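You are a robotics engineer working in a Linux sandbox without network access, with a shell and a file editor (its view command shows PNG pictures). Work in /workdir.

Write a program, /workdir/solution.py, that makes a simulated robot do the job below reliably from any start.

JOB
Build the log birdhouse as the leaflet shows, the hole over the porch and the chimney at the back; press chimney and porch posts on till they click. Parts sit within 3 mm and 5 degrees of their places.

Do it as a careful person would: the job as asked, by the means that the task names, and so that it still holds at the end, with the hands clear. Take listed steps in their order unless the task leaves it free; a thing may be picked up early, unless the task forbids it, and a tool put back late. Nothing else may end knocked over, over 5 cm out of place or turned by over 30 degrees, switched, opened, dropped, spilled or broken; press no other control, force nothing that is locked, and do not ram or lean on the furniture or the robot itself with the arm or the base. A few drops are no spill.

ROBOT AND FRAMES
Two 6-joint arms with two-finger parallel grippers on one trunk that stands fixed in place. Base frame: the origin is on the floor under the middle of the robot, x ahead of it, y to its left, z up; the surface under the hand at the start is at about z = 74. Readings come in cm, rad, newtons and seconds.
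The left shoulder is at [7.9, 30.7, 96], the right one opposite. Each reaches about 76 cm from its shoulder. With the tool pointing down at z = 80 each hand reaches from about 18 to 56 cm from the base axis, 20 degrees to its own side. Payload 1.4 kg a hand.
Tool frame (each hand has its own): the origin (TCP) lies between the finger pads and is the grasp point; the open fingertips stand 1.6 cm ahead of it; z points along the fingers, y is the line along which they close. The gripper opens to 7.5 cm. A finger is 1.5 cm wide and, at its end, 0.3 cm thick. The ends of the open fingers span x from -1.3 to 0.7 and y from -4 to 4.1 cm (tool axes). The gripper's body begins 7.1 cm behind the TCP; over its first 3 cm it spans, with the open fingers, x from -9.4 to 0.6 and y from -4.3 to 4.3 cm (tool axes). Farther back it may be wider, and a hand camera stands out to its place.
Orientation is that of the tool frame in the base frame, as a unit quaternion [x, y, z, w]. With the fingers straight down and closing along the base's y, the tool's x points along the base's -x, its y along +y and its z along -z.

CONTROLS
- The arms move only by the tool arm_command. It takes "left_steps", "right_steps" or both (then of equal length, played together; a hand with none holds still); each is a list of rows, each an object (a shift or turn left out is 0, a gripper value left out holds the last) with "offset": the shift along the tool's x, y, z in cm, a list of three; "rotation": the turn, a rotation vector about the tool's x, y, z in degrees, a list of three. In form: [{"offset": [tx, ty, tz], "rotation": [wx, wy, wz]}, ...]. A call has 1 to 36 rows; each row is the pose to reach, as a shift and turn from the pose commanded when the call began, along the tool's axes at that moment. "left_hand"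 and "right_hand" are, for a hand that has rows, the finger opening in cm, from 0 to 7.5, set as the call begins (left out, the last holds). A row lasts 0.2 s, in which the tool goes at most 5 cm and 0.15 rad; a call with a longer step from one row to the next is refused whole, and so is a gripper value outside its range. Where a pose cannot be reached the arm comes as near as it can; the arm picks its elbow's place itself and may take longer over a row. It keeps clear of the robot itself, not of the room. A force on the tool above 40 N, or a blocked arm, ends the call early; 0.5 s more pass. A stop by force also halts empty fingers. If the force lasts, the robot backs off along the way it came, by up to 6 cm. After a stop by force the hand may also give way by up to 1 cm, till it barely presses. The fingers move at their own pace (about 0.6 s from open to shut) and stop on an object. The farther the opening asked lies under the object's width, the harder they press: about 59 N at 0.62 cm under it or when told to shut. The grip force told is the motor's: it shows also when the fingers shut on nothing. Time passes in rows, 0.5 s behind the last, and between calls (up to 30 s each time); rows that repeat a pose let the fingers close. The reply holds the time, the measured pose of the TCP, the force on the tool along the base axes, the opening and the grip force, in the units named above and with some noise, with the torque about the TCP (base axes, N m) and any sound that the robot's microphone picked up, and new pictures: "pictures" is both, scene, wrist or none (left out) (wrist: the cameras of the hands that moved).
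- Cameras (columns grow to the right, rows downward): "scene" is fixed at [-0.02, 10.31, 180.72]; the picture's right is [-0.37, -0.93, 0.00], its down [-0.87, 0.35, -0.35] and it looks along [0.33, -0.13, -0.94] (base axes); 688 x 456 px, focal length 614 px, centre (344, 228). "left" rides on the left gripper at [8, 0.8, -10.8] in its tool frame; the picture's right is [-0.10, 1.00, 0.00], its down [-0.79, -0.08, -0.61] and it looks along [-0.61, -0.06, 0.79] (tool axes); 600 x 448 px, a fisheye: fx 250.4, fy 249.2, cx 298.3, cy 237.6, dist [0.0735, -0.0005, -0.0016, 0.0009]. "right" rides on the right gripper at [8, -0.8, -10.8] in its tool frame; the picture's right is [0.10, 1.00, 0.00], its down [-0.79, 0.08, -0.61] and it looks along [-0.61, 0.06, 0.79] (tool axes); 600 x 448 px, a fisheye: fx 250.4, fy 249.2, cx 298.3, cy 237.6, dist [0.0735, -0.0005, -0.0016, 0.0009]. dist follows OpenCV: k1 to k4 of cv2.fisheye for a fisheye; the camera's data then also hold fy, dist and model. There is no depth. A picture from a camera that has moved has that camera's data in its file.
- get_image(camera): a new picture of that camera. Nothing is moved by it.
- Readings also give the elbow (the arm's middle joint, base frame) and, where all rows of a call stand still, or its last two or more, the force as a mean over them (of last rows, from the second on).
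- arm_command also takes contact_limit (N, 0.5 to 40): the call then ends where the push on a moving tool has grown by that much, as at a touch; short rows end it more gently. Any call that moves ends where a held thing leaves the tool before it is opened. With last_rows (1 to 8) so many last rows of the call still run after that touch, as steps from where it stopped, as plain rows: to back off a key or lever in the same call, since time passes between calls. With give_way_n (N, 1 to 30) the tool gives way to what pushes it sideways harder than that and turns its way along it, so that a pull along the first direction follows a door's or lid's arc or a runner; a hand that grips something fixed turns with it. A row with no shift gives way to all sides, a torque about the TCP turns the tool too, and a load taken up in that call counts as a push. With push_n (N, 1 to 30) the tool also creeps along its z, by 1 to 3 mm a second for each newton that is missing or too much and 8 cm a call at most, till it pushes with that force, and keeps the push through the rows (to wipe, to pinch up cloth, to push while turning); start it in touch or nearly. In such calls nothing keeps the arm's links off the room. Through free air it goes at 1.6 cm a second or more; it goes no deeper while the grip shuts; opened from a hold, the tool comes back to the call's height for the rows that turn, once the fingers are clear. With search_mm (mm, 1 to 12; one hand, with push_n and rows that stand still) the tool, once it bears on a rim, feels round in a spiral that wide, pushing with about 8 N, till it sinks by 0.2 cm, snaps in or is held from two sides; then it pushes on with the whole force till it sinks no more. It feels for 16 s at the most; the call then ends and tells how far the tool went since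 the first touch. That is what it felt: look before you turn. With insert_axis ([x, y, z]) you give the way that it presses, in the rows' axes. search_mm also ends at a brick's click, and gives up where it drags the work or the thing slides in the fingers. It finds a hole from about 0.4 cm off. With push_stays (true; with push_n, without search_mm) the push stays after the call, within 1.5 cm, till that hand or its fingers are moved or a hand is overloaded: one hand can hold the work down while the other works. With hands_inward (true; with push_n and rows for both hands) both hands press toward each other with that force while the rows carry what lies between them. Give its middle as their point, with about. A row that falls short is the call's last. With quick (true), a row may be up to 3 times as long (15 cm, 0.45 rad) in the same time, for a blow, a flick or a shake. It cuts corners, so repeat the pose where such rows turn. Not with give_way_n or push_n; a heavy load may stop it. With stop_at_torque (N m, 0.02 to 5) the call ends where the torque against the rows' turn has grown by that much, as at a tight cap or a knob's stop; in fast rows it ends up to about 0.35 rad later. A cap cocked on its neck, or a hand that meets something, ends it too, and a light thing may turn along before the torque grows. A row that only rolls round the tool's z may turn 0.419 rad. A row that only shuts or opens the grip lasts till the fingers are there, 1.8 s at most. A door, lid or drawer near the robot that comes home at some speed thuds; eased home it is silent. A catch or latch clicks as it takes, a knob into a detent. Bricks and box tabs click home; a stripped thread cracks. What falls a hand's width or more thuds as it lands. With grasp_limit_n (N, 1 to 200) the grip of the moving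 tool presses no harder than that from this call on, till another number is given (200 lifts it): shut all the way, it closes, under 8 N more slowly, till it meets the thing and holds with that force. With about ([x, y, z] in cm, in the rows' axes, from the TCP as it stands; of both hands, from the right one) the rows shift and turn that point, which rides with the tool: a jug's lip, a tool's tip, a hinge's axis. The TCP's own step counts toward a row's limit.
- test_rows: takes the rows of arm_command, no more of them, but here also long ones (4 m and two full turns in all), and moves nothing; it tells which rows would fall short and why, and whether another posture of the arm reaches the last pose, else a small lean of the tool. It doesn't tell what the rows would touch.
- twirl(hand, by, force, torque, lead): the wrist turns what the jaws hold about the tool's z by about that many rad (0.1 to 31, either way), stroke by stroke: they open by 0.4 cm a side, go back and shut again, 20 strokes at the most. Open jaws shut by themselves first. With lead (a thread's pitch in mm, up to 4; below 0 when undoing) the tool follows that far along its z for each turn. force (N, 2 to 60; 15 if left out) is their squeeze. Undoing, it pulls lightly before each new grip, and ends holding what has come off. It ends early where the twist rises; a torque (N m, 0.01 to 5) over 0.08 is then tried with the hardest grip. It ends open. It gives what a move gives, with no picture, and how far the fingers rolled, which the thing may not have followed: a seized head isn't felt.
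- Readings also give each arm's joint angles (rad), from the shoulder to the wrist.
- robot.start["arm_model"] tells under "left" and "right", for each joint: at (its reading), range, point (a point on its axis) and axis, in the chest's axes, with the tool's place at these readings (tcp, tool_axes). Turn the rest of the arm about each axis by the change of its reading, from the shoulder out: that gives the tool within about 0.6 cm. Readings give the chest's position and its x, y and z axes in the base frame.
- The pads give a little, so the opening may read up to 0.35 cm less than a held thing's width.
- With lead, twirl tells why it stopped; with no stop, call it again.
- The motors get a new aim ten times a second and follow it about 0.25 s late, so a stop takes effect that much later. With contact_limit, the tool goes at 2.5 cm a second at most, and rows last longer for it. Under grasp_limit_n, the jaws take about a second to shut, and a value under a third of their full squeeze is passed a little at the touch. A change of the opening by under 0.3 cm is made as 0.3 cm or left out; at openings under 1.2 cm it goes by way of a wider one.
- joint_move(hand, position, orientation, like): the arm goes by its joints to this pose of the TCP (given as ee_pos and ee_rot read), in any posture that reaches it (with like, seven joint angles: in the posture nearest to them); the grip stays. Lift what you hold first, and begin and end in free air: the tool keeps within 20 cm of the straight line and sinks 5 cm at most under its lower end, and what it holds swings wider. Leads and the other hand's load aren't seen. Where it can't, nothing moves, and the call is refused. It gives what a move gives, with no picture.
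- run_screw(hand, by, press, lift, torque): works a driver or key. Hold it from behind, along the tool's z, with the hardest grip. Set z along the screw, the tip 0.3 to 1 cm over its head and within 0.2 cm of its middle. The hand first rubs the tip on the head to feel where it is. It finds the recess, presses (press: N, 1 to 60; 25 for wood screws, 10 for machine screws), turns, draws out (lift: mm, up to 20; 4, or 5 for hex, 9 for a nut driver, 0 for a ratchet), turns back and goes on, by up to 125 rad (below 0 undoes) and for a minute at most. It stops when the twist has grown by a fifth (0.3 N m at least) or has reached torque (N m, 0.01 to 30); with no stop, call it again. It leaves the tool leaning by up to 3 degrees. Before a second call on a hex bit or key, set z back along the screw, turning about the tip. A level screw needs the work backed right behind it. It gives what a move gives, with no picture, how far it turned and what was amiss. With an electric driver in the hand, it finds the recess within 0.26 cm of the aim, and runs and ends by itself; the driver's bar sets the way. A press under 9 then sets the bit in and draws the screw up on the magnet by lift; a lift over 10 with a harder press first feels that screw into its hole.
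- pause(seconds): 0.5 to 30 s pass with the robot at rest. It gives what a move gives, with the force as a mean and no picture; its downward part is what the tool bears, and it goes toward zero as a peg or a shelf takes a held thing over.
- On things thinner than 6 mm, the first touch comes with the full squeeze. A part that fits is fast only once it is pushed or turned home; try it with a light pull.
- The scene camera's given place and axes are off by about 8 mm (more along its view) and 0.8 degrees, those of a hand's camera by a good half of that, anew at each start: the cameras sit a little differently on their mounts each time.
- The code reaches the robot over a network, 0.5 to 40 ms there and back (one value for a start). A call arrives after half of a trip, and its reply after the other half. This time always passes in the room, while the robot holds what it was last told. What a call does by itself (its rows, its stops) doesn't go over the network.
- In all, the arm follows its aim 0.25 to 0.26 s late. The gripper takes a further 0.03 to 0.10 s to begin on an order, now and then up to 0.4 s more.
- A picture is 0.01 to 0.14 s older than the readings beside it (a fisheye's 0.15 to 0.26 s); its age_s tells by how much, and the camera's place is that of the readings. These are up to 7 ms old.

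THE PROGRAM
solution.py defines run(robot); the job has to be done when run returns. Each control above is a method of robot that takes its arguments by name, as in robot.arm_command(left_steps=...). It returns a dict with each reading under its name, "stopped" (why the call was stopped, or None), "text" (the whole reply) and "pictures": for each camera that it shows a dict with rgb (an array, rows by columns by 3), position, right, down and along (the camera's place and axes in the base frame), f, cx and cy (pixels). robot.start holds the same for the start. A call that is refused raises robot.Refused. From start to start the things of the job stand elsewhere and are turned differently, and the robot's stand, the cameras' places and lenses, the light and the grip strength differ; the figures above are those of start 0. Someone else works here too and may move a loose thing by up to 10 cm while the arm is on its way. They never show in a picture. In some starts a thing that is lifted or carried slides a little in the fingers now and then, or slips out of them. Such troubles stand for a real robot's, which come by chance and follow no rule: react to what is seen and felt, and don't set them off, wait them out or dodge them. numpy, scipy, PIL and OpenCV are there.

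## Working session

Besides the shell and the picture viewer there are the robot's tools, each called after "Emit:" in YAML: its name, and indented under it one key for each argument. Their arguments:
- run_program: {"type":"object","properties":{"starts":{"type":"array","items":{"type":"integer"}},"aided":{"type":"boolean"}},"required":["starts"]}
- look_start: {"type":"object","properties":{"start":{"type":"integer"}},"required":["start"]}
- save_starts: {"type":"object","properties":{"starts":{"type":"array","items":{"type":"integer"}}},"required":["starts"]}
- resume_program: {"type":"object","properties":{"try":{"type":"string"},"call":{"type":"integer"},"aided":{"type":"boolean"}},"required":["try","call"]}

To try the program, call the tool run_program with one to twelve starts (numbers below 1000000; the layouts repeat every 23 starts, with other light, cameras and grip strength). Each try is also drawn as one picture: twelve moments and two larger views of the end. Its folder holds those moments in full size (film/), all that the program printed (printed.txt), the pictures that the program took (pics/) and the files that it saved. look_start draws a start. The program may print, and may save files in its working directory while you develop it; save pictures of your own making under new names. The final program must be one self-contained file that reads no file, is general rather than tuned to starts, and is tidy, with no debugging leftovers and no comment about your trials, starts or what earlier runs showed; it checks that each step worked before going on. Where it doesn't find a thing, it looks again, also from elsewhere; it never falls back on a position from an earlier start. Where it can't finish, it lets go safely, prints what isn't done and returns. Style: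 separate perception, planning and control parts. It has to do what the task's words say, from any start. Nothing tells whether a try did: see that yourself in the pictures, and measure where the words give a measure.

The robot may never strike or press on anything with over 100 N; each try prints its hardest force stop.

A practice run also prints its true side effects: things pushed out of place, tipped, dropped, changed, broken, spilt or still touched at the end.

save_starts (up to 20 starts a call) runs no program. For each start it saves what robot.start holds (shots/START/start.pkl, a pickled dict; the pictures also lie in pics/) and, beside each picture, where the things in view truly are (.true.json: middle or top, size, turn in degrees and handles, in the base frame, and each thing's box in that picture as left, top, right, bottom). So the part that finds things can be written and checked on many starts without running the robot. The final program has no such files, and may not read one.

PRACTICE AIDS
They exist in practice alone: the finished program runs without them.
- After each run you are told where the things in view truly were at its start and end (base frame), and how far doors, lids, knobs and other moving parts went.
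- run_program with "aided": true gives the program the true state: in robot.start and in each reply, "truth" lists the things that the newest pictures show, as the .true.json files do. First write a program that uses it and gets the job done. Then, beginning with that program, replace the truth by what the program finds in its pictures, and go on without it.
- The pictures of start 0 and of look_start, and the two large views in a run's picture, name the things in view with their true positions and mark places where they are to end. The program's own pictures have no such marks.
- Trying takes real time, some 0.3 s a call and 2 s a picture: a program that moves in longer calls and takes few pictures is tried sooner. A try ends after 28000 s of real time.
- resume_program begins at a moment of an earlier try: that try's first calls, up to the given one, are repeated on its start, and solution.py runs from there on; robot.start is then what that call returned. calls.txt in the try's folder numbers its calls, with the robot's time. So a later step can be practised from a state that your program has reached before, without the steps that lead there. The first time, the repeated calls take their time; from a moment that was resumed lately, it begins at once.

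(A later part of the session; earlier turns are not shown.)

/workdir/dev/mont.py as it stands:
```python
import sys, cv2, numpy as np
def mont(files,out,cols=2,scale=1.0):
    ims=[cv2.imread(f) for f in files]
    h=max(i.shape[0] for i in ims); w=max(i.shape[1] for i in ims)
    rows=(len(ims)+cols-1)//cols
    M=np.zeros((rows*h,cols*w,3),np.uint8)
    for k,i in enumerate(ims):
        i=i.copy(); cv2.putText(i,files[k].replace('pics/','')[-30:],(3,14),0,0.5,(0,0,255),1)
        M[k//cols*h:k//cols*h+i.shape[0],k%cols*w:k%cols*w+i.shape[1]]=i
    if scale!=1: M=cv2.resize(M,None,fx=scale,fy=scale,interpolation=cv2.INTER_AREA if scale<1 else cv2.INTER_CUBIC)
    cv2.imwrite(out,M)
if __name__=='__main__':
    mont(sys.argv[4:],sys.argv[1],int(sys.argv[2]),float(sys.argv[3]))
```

View /tmp/m1.png

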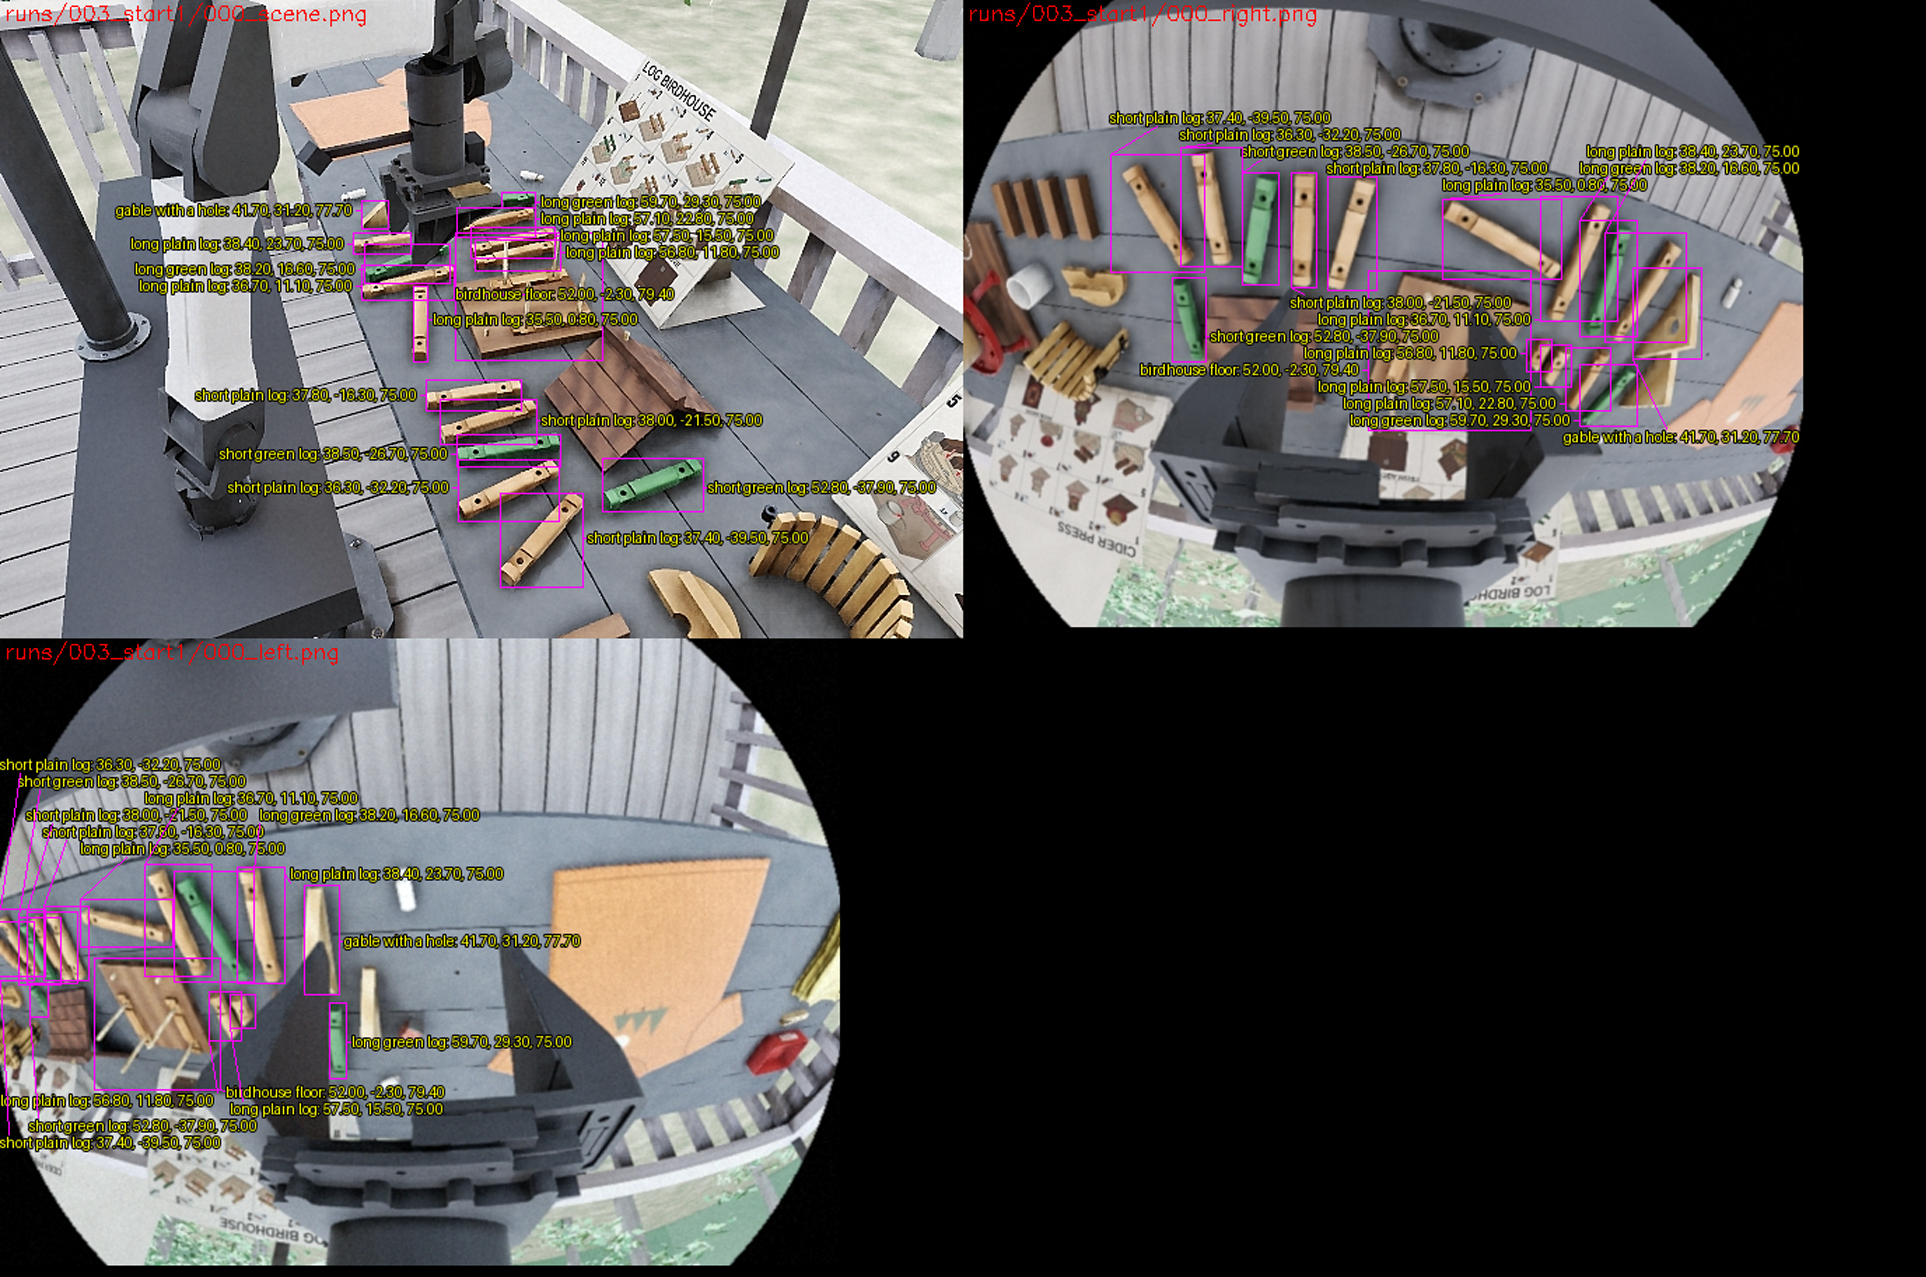

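View /tmp/m2.png

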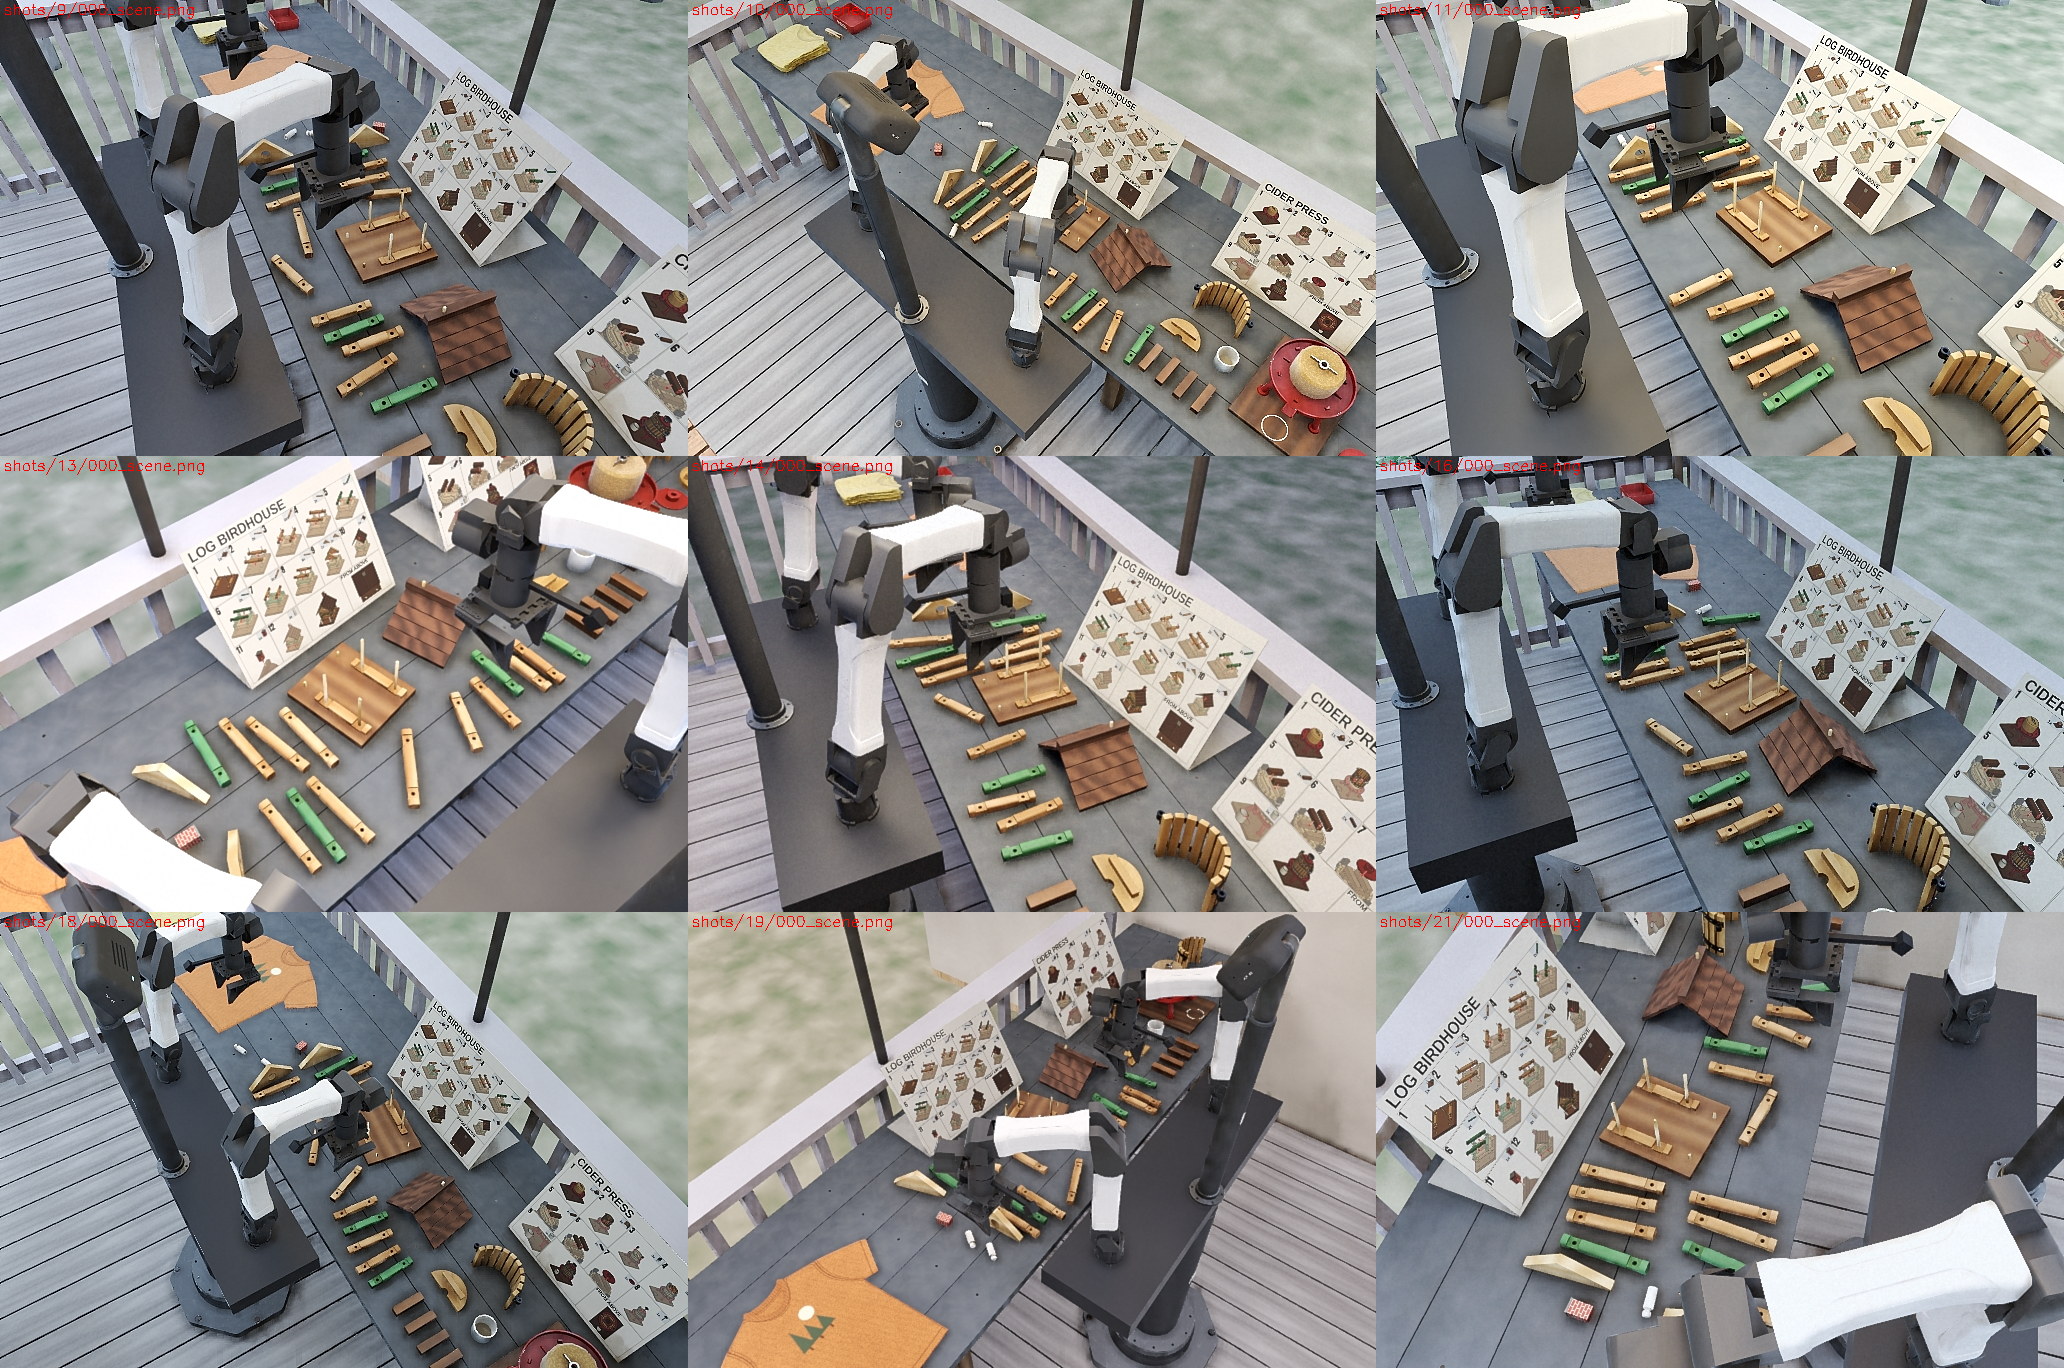

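```bash
cd /workdir; cat > dev/kin.py <<'E'
import numpy as np
from scipy.spatial.transform import Rotation as Rot
def T(R=None,p=None):
    M=np.eye(4)
    if R is not None: M[:3,:3]=R
    if p is not None: M[:3,3]=p
    return M
def rx(d): return Rot.from_euler('x',d,degrees=True).as_matrix()
def ry(d): return Rot.from_euler('y',d,degrees=True).as_matrix()
def rz(d): return Rot.from_euler('z',d,degrees=True).as_matrix()
DOWN=np.diag([-1.,1,-1])
def down(yaw=0,pitch=0,roll=0):
    # pitch>0: fingers lean outward (away from the camera side); pitch<0: camera looks more straight down
    return rz(yaw)@rx(roll)@ry(-pitch)@DOWN
def inv(M):
    return T(M[:3,:3].T,-M[:3,:3].T@M[:3,3])
def pose(r,h):
    return T(Rot.from_quat(r[h+'_ee_rot']).as_matrix(),r[h+'_ee_pos'])
class Kin:
    def __init__(s,start,h):
        m=start['arm_model'][h]; k=[0,1,3,4,5,6]
        c=np.array(start['chest position'],float)
        s.at=np.array(m['at'])[k]; s.rng=np.array(m['range'])[k]
        s.pt=np.array(m['point'])[k]+c; s.ax=np.array(m['axis'])[k]; s.ax/=np.linalg.norm(s.ax,axis=1)[:,None]
        s.M=T(Rot.from_matrix(np.array(m['tool_axes']).T).as_matrix(),np.array(m['tcp'])+c)
    def fk(s,q,jac=False):
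        A=np.eye(4); P=[];W=[]
        for i in range(6):
            P.append(A[:3,:3]@s.pt[i]+A[:3,3]); W.append(A[:3,:3]@s.ax[i])
            R=Rot.from_rotvec(s.ax[i]*(q[i]-s.at[i])).as_matrix()
            A=A@T(R,s.pt[i]-R@s.pt[i])
        E=A@s.M
        if not jac: return E
        P=np.array(P);W=np.array(W)
        return E,np.vstack([np.cross(W,E[:3,3]-P).T,W.T]),P
    def ik(s,G,q=None,n=60):
        q=s.at.copy() if q is None else np.array(q,float)
        for it in range(n):
            E,J,_=s.fk(q,True)
            e=np.r_[G[:3,3]-E[:3,3],20*Rot.from_matrix(G[:3,:3]@E[:3,:3].T).as_rotvec()]
            if np.linalg.norm(e)<0.01: break
            J=J.copy(); J[3:]*=20
            dq=np.linalg.solve(J.T@J+0.5*np.eye(6),J.T@e)
            dq*=min(1,0.4/np.abs(dq).max())
            q=np.clip(q+dq,s.rng[:,0],s.rng[:,1])
        return q,np.linalg.norm(e)
E
cat > /tmp/a.py <<'E'
import sys; sys.path.insert(0,'/workdir/dev')
from kin import *
import pickle
st=pickle.load(open('/workdir/shots/0/start.pkl','rb'))
K=Kin(st,'right')
np.set_printoptions(precision=2,suppress=True,linewidth=160)
for z in [75,80,86,92,98]:
  for pitch in [-37,-20,0,15,30,45,60,90]:
    ok=[]
    for r in range(10,80,1):
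        q,e=K.ik(T(down(0,pitch),[6+r,-30,z]))
        if e<0.1: ok.append(r)
    print(z,pitch,(ok[0],ok[-1]) if ok else None)
E
python3 /tmp/a.py
```

```text
75 -37 (10, 32)
75 -20 (10, 40)
75 0 (10, 49)
75 15 (12, 55)
75 30 (19, 61)
75 45 (25, 67)
75 60 (33, 72)
75 90 (59, 75)
80 -37 (10, 30)
80 -20 (10, 39)
80 0 (10, 48)
80 15 (10, 55)
80 30 (15, 61)
80 45 (24, 67)
80 60 (30, 72)
80 90 (56, 76)
86 -37 (10, 26)
86 -20 (10, 36)
86 0 (10, 47)
86 15 (10, 53)
86 30 (10, 60)
86 45 (13, 66)
86 60 (27, 72)
86 90 (52, 77)
92 -37 (10, 19)
92 -20 (10, 31)
92 0 (10, 44)
92 15 (10, 51)
92 30 (10, 58)
92 45 (10, 65)
92 60 (17, 71)
92 90 (43, 77)
98 -37 None
98 -20 None
98 0 (10, 38)
98 15 (10, 48)
98 30 (10, 55)
98 45 (10, 62)
98 60 (13, 69)
98 90 (32, 77)
```

```bash
cd /workdir; cat > /tmp/lay.py <<'E'
import json,pickle,numpy as np,cv2
S=4
M=np.full((6*75*S//1+10,4*110*S,3),255,np.uint8)
for s in range(23):
    Tt={}
    for c in ['scene','left','right']:
        for t in json.load(open(f'shots/{s}/pics/000_{c}.true.json'))['things']:
            Tt[(t['name'],tuple(t['centre']))]=t
    ox=(s%4)*110*S; oy=(s//4)*60*S
    px=lambda x,y:(int(ox+(55-y)*S),int(oy+(75-x)*S))
    im=np.full((60*S,110*S,3),255,np.uint8); ox=oy=0
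    for b in(30,-30):
        for r,c in((48,(255,200,200)),(60,(200,200,255))): cv2.circle(im,px(6,b),r*S,c,1)
    for t in Tt.values():
        a=np.radians(t['yaw']);R=np.array([[np.cos(a),-np.sin(a)],[np.sin(a),np.cos(a)]])
        P=np.array([[1,1],[1,-1],[-1,-1],[-1,1]])*np.array(t['size'][:2])/2@R.T+t['centre'][:2]
        col=(0,150,0) if 'green' in t['name'] else (0,0,200) if 'gable' in t['name'] else (0,100,200) if 'long' in t['name'] else (0,0,0)
        cv2.polylines(im,[np.array([px(*p) for p in P])],True,col,1)
        if 'floor' in t['name']:
            p=R@[0,-8]+t['centre'][:2]; cv2.circle(im,px(*p),3,(255,0,0),-1)
    cv2.putText(im,str(s),(5,20),0,0.7,(0,0,0),2); cv2.rectangle(im,(0,0),(110*S-1,60*S-1),(0,0,0))
    M[(s//4)*60*S:(s//4+1)*60*S,(s%4)*110*S:(s%4+1)*110*S]=im
    d=[min(np.hypot(t['centre'][0]-6,t['centre'][1]-b) for b in(30,-30)) for t in Tt.values() if 'floor' not in t['name']]
    f=[t for t in Tt.values() if 'floor' in t['name']][0]
    print(s,'far parts',np.round(sorted(d)[-4:]),'floor dL,dR',[round(np.hypot(f['centre'][0]-6,f['centre'][1]-b)) for b in(30,-30)], 'minx',min(t['centre'][0] for t in Tt.values()))
cv2.imwrite('/tmp/m1.png',M[:6*60*S])
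E
python3 /tmp/lay.py
```

```text
0 far parts [42. 44. 45. 47.] floor dL,dR [55, 40] minx 24.7
1 far parts [52. 54. 54. 54.] floor dL,dR [56, 54] minx 35.5
2 far parts [52. 54. 54. 57.] floor dL,dR [59, 45] minx 23.4
3 far parts [49. 53. 55. 57.] floor dL,dR [63, 48] minx 27.9
4 far parts [52. 52. 53. 56.] floor dL,dR [55, 58] minx 33.4
5 far parts [52. 57. 58. 64.] floor dL,dR [56, 47] minx 35.0
6 far parts [52. 54. 54. 55.] floor dL,dR [53, 61] minx 35.5
7 far parts [50. 51. 51. 53.] floor dL,dR [59, 53] minx 24.5
8 far parts [52. 56. 57. 57.] floor dL,dR [64, 52] minx 34.7
9 far parts [47. 50. 51. 55.] floor dL,dR [58, 49] minx 25.9
10 far parts [47. 48. 49. 49.] floor dL,dR [58, 52] minx 30.3
11 far parts [53. 53. 54. 56.] floor dL,dR [62, 55] minx 34.2
12 far parts [47. 47. 49. 51.] floor dL,dR [54, 50] minx 31.1
13 far parts [56. 56. 57. 59.] floor dL,dR [66, 53] minx 35.5
14 far parts [49. 50. 52. 54.] floor dL,dR [53, 51] minx 31.3
15 far parts [57. 57. 57. 58.] floor dL,dR [56, 59] minx 40.6
16 far parts [60. 62. 63. 67.] floor dL,dR [70, 56] minx 39.8
17 far parts [47. 47. 49. 55.] floor dL,dR [56, 49] minx 29.7
18 far parts [51. 54. 55. 57.] floor dL,dR [65, 51] minx 31.3
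19 far parts [44. 47. 51. 51.] floor dL,dR [58, 55] minx 29.0
20 far parts [50. 54. 58. 64.] floor dL,dR [55, 50] minx 37.2
21 far parts [51. 53. 55. 56.] floor dL,dR [59, 56] minx 35.0
22 far parts [52. 57. 59. 61.] floor dL,dR [56, 49] minx 35.8
```

View /tmp/m1.png

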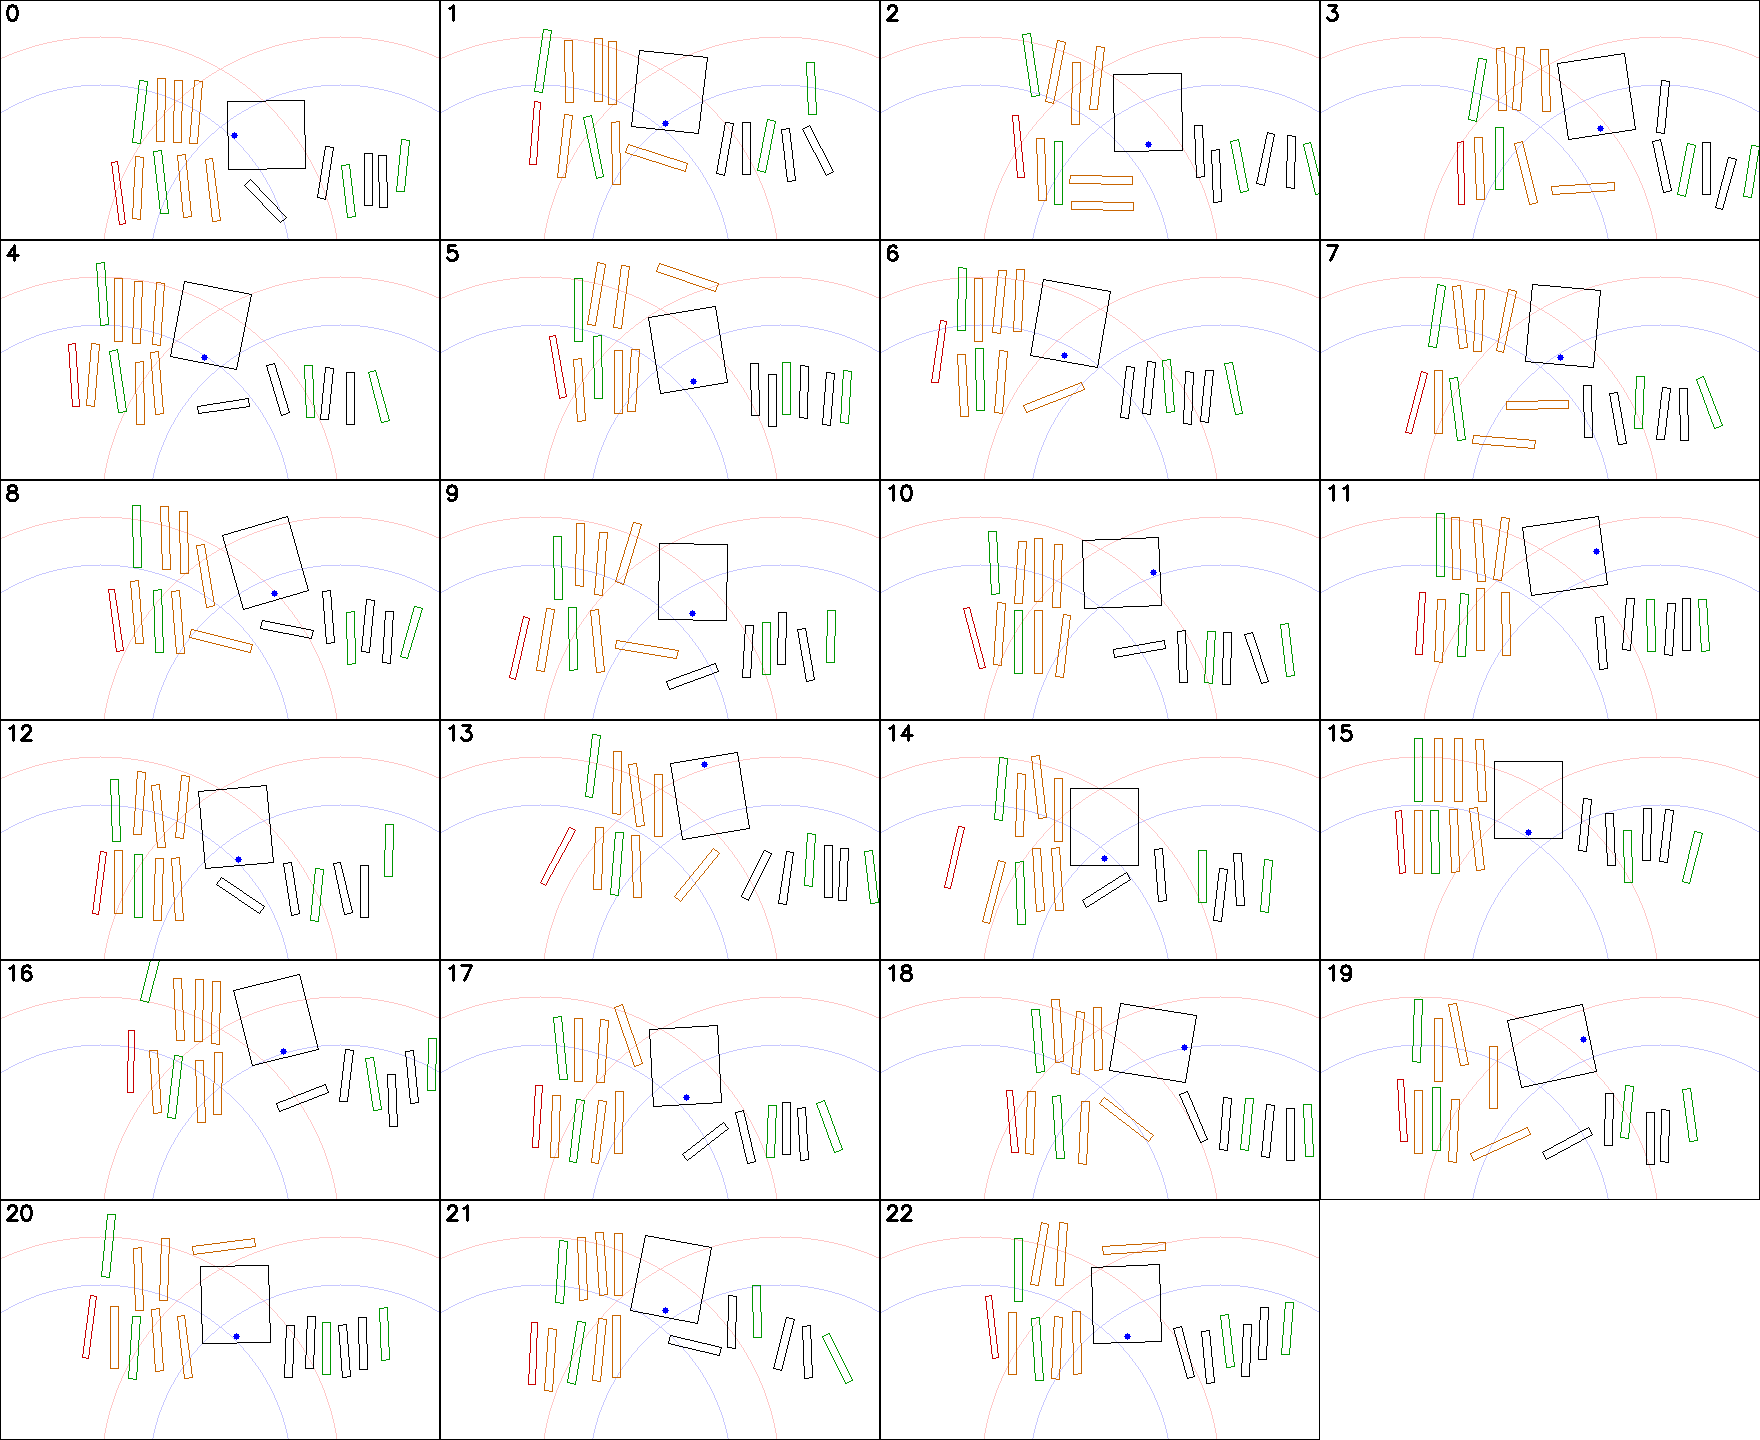

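```bash
cd /workdir; cat > dev/ex.py <<'E'
import sys,time,pickle
sys.path.insert(0,'/workdir/dev')
from kin import *
np.set_printoptions(precision=2,suppress=True,linewidth=160)
class Arm:
    def __init__(s,robot,h):
        s.r=robot;s.h=h;s.last=robot.start;s.cmd=pose(robot.start,h);s.n=0
    def go(s,G,v=4.0,w=0.13,hand=None,hold=0,**kw):
        D=inv(s.cmd)@G; rv=Rot.from_matrix(D[:3,:3]).as_rotvec()
        n=int(max(1,np.ceil(np.linalg.norm(D[:3,3])/v),np.ceil(np.linalg.norm(rv)/w)))
        if n+hold>36:
            s.go(s.cmd@T(Rot.from_rotvec(rv/2).as_matrix(),D[:3,3]/2),v,w,hand); return s.go(G,v,w,hand,hold,**kw)
        rows=[{'offset':list(map(float,D[:3,3]*min(1,k/n))),'rotation':list(map(float,np.degrees(rv)*min(1,k/n)))} for k in range(1,n+1+hold)]
        a={s.h+'_steps':rows}
        if hand is not None: a[s.h+'_hand']=hand
        t=time.time()
        r=s.r.arm_command(**a,**kw); s.last=r; s.cmd=G.copy()
        P=pose(r,s.h); E=inv(G)@P
        print(s.h,'t %.1f'%r['t'],'goal',G[:3,3],'err',P[:3,3]-G[:3,3],np.degrees(Rot.from_matrix(P[:3,:3]@G[:3,:3].T).as_rotvec()),'F',r[s.h+'_ft_force'],'w',r[s.h+'_width'],r['stopped'],'real %.1f'%(time.time()-t))
        return r
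    def pic(s,name,cam=None):
        t=time.time()
        r=s.r.get_image(camera=cam or s.h)
        pickle.dump(r,open(name+'.pkl','wb')); print('pic',name,'real %.1f'%(time.time()-t))
        return r
E
cat > solution.py <<'E'
import sys,os
sys.path.insert(0,'/workdir/dev')
from ex import *
def run(robot):
    print(os.getcwd(), dir(robot))
    R=Arm(robot,'right'); L=Arm(robot,'left')
    r=R.go(T(down(30,0),[40,-15,92]),hold=2); print(r['text']); print(r.keys())
    r=R.pic('f0'); print(r['text']); print(r.keys(), r['pictures']['right'].keys())
    R.go(T(down(10,10),[42,-12,88]),hold=2); R.pic('f1')
    R.go(T(down(70,10),[41,-13,88]),hold=2); R.pic('f2')
    R.go(T(down(0,0),[40,-28,92]),hold=2); R.pic('r0')
    R.go(T(down(0,20),[48,-30,88]),hold=2); R.pic('r1')
    R.go(T(down(-9,0),[33,-26.4,80]),hold=2); R.pic('l0')
    R.go(T(down(-9,0),[33,-26.4,88]),hold=2)
    R.go(T(down(80,0),[31,-21.4,79.5]),hold=2); R.pic('l1')
    R.go(T(down(20,30),[42,-26.4,98]),hold=2)
    R.go(T(down(20,55),[60,-10,100]),hold=2); R.pic('leaf0')
    R.go(T(down(0,0),[35,-35,100]),hold=2)
    L.go(T(down(0,0),[34,36,88]),hold=2); L.pic('p0')
    L.go(T(down(0,0),[34,36,79]),hold=2); L.pic('p1')
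    L.go(T(down(0,0),[34,36,86]),hold=2)
    L.go(T(down(-80,10),[32,32,83]),hold=2); L.pic('g0')
    L.go(T(down(-40,0),[45,33,88]),hold=2); L.pic('c0')
    L.go(T(down(0,15),[56,33,79]),hold=2); L.pic('c1')
    L.go(T(down(0,15),[50,33,92]),hold=2); L.pic('s','scene')
E
```

```text
(no output)
```

Emit:
run_program:
  starts: [0]
  aided: true

```text
start 0: the program ran to its end; ended at 39 s after 32 calls; force stops 0; side effects: none; picture: runs/004_start0/film.png
truly, at the start (base frame, cm): birdhouse floor middle [41.3, -11.7, 79.4], turned -179.0 degrees; long plain log middle [27.5, 1.8, 75.0], turned 7.0 degrees; long plain log middle [46.9, 6.0, 75.0], turned -5.0 degrees; short plain log middle [24.7, -11.3, 75.0], turned -136.0 degrees; short plain log middle [31.8, -26.4, 75.0], turned -9.0 degrees; long plain log middle [28.5, 8.9, 75.0], turned 5.0 degrees; long plain log middle [47.1, 10.5, 75.0], turned -1.0 degrees; short green log middle [27.2, -32.1, 75.0], turned 7.0 degrees; short green log middle [33.6, -45.7, 75.0], turned -5.0 degrees; long green log middle [29.4, 14.7, 75.0], turned 6.0 degrees; long green log middle [47.0, 20.0, 75.0], turned -6.0 degrees; short plain log middle [30.2, -37.2, 75.0], turned 0.0 degrees; short plain log middle [29.7, -40.7, 75.0], turned 1.0 degrees; long plain log middle [28.0, 20.5, 75.0], turned -3.0 degrees; long plain log middle [47.5, 14.7, 75.0], turned -1.0 degrees; gable with a hole middle [26.7, 25.4, 77.7], turned 7.0 degrees
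truly, at the end (base frame, cm): birdhouse floor middle [41.1, -11.5, 79.4], turned 179.0 degrees; long plain log middle [27.5, 1.8, 75.0], turned 7.0 degrees; long plain log middle [46.9, 6.0, 75.0], turned -5.0 degrees; short plain log middle [24.7, -11.3, 75.0], turned -136.0 degrees; short plain log middle [31.8, -26.4, 75.0], turned -9.0 degrees; long plain log middle [28.5, 8.9, 75.0], turned 5.0 degrees; long plain log middle [47.1, 10.5, 75.0], turned -1.0 degrees; short green log middle [27.2, -32.1, 75.0], turned 7.0 degrees; short green log middle [33.6, -45.7, 75.0], turned -5.0 degrees; long green log middle [29.4, 14.7, 75.0], turned 6.0 degrees; long green log middle [47.0, 20.0, 75.0], turned -6.0 degrees; short plain log middle [30.2, -37.2, 75.0], turned 0.0 degrees; short plain log middle [29.7, -40.7, 75.0], turned 1.0 degrees; long plain log middle [28.0, 20.5, 75.0], turned -3.0 degrees; long plain log middle [47.5, 14.7, 75.0], turned -1.0 degrees; gable with a hole middle [26.7, 25.4, 77.7], turned 7.0 degrees
angles', 'right_elbow', "right joints allow a turn about the tool's z of", 'chest position', 'chest axes', 'truth', 'pictures'])
pic f0 real 0.8
taken
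dict_keys(['stopped', 'text', 'taken', 'truth', 'pictures']) dict_keys(['position', 'right', 'down', 'along', 'f', 'cx', 'cy', 'fy', 'dist', 'model', 'age_s', 'rgb'])
right t 3.5 goal [ 42. -12.  88.] err [-0.11  0.06  0.  ] [0.14 0.23 0.03] F [0.3, -0.8, 1.2] w 7.5 None real 0.4
pic f1 real 0.7
right t 6.2 goal [ 41. -13.  88.] err [ 0.06 -0.14 -0.08] [-0.28  0.01 -0.11] F [0.7, 0.0, 0.3] w 7.5 None real 0.9
pic f2 real 0.8
right t 9.1 goal [ 40. -28.  92.] err [-0.03 -0.18  0.18] [ 0.   -0.23  0.11] F [-0.9, 0.0, -0.4] w 7.5 None real 0.8
pic r0 real 0.7
right t 10.6 goal [ 48. -30.  88.] err [-0.02 -0.05  0.03] [-0.07  0.08 -0.25] F [0.5, 0.3, 0.2] w 7.5 None real 0.4
pic r1 real 0.7
right t 12.6 goal [ 33.  -26.4  80. ] err [ 0.13 -0.08 -0.04] [0.   0.   0.05] F [0.5, 0.1, 0.1] w 7.5 None real 0.5
pic l0 real 0.7
right t 13.9 goal [ 33.  -26.4  88. ] err [-0.12 -0.14 -0.2 ] [0.   0.   0.05] F [0.3, -1.0, -1.7] w 7.5 None real 0.4
right t 17.2 goal [ 31.  -21.4  79.5] err [ 0.12 -0.01 -0.03] [-0.14 -0.72 -0.39] F [1.0, -1.1, 0.7] w 7.5 None real 1.0
pic l1 real 0.7
right t 19.9 goal [ 42.  -26.4  98. ] err [-0.08  0.14 -0.07] [-0.15 -0.16  0.22] F [-0.8, -0.5, -0.6] w 7.5 None real 0.8
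right t 22.2 goal [ 60. -10. 100.] err [0.04 0.3  0.11] [-0.21  0.17  0.3 ] F [-1.3, -0.2, 0.2] w 7.5 None real 0.8
pic leaf0 real 0.7
right t 25.0 goal [ 35. -35. 100.] err [ 0.05 -0.12 -0.08] [ 0.23 -0.11  0.11] F [0.2, 0.2, 0.4] w 7.5 None real 0.7
left t 26.7 goal [34. 36. 88.] err [-0.07  0.01  0.02] [ 0.11  0.   -0.11] F [1.3, -0.8, 0.9] w 7.5 None real 0.7
pic p0 real 0.7
left t 28.2 goal [34. 36. 79.] err [ 0.09  0.17 -0.2 ] [ 0.11 -0.11  0.  ] F [-0.7, 0.3, 0.7] w 7.5 None real 0.4
pic p1 real 0.6
left t 29.5 goal [34. 36. 86.] err [-0.3  -0.15 -0.31] [ 0.    0.11 -0.11] F [0.3, -0.4, -1.4] w 7.5 None real 0.4
left t 32.6 goal [32. 32. 83.] err [-0.03  0.12 -0.05] [0.06 0.07 0.09] F [0.3, 0.7, 0.1] w 7.5 None real 0.9
pic g0 real 0.9
left t 34.8 goal [45. 33. 88.] err [0.03 0.04 0.23] [-0.22  0.08 -0.24] F [-0.9, 0.6, -0.9] w 7.5 None real 0.6
pic c0 real 0.7
left t 36.9 goal [56. 33. 79.] err [-0.03  0.01  0.08] [-0.07 -0.29 -0.36] F [-1.5, -0.7, 0.1] w 7.5 None real 0.7
pic c1 real 0.7
left t 38.6 goal [50. 33. 92.] err [ 0.03 -0.1   0.09] [-0.11 -0.17 -0.01] F [1.2, 0.0, -0.4] w 7.5 None real 0.5
pic s real 0.5
```

```bash
cd /workdir; ls runs/004_start0 runs/004_start0/*/; head -c 2500 runs/004_start0/printed.txt; head runs/004_start0/calls.txt
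```

```text
runs/004_start0:
c0.pkl
c1.pkl
calls.txt
f0.pkl
f1.pkl
f2.pkl
film
film.png
g0.pkl
l0.pkl
l1.pkl
leaf0.pkl
p0.pkl
p1.pkl
pics
printed.txt
r0.pkl
r1.pkl
s.pkl
solution.py

runs/004_start0/film/:
00_0s.png
01_6s.png
02_6s.png
03_13s.png
04_20s.png
05_25s.png
06_25s.png
07_33s.png
08_39s.png
09_39s.png
10_39s.png
11_39s.png

runs/004_start0/pics/:
000_left.json
000_left.png
000_right.json
000_right.png
000_scene.json
000_scene.png
002_right.json
002_right.png
004_right.json
004_right.png
007_right.json
007_right.png
009_right.json
009_right.png
011_right.json
011_right.png
014_right.json
014_right.png
017_right.json
017_right.png
021_right.json
021_right.png
025_left.json
025_left.png
027_left.json
027_left.png
031_left.json
031_left.png
033_left.json
033_left.png
035_left.json
035_left.png
038_scene.json
038_scene.png
/workdir/runs/004_start0 ['Refused', '__class__', '__delattr__', '__dict__', '__dir__', '__doc__', '__eq__', '__firstlineno__', '__format__', '__ge__', '__getattr__', '__getattribute__', '__getstate__', '__gt__', '__hash__', '__init__', '__init_subclass__', '__le__', '__lt__', '__module__', '__ne__', '__new__', '__reduce__', '__reduce_ex__', '__repr__', '__setattr__', '__sizeof__', '__static_attributes__', '__str__', '__subclasshook__', '__weakref__', '_answer', '_n', 'start']
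right t 1.9 goal [ 40. -15.  92.] err [-0.27 -0.17  0.01] [-0.03  0.11 -0.09] F [-1.6, -0.4, 1.1] w 7.5 None real 0.6
t: 1.9
left_ee_pos: [29.84, 40.14, 100.27]
left_ee_rot: [-0.001, 1.0, 0.004, -0.001]
left_ft_force: [0.4, 1.5, 0.6]
left_mean force: [-0.09, 0.15, 0.21]
left_ft_torque: [0.0, 0.02, 0.01]
left_width: 7.5
left_grasp_force: 0.0
left_joint angles: [-0.34, 0.106, 0.0, 1.623, 1.41, 1.58, -0.339]
left_elbow: [10.49, 31.59, 122.2]
right_ee_pos: [39.73, -15.17, 92.01]
right_ee_rot: [-0.258, 0.966, 0.0, -0.001]
right_ft_force: [-1.6, -0.4, 1.1]
right_mean force: [-0.78, -0.5, -0.6]
right_ft_torque: [0.01, 0.03, -0.01]
right_width: 7.5
right_grasp_force: 0.0
right_joint angles: [0.426, 0.564, 0.0, 1.337, 1.241, 1.571, -0.096]
right_elbow: [20.7, -23.3, 118.3]
right joints allow a turn about the tool's z of: [2.269, -1.92]
chest position: [-0.0, -0.0, 96.0]
chest axes: [[1.0, 0.0, 0.0], [0.0, 1.0, 0.0], [0.0, 0.0, 1.0]]
dict_keys(['stopped', 'text', 't', 'left_ee_pos', 'left_ee_rot', 'left_ft_force', 'left_mean force', 'left_ft_torque', 'left_width', 'left_grasp_force', 'left_joint angles', 'left_elbow', 'right_ee_pos', 'right_ee_rot', 'right_ft_force', 'right_mean force', 'right_ft_torque', 'right_width', 'right_grasp_force', 'right_joint angles', 'right_elbow', "right joints allow a turn about the tool's z of", 'chest position', 'chest axes', 'truth', 'pictures'])
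pic f0 real 0.8
taken
dict_keys(['stopped', 'text', 'taken', 'truth', 'pictures']) dict_keys(['position', 'right', 'down', 'along', 'f', 'cx', 'cy', 'fy', 'dist', 'model', 'age_s', 'rgb'])
right t 3.5 goal [ 42. -12.  88.] err [-0.11  0.06  0.  ] [0.14 0.23 0.03] F [0.3, -0.8, 1.2] w 7.5 None real 0.4
pic f1 real 0.7
right t 6.2 goal [ 41. -13.  88.] err [ 0.06 -0.14 -0.08] [-0.28  0.01 -0.11] F [0.7, 0.0, 0.3] w 7.5 None real 0.9
pic f2 real 0.8
right t 9.1 goal [ 40. -28.  92.] err [-0.03 -0.18  0.18] [ 0.   -0.23  0.11] F [-0.9, 0.0, -0.4] w 7.5 None real 0.8
pic r0 real 0.7
right t 10.6 goal [ 48. -30.  88.] err [1 1.9 s arm_command
2 1.9 s get_image
3 3.5 s arm_command
4 3.5 s get_image
5 6.2 s arm_command
6 6.2 s get_image
7 9.1 s arm_command
8 9.1 s get_image
9 10.6 s arm_command
10 10.6 s get_image
```

```bash
cd /workdir/runs/004_start0/pics; python3 ../../../dev/mont.py /tmp/m1.png 3 1.1 002_right.png 004_right.png 007_right.png 009_right.png 011_right.png 014_right.png 017_right.png 021_right.png 025_left.png;  python3 ../../../dev/mont.py /tmp/m2.png 2 1.5 027_left.png 031_left.png 033_left.png 035_left.png
```

```text
(no output)
```

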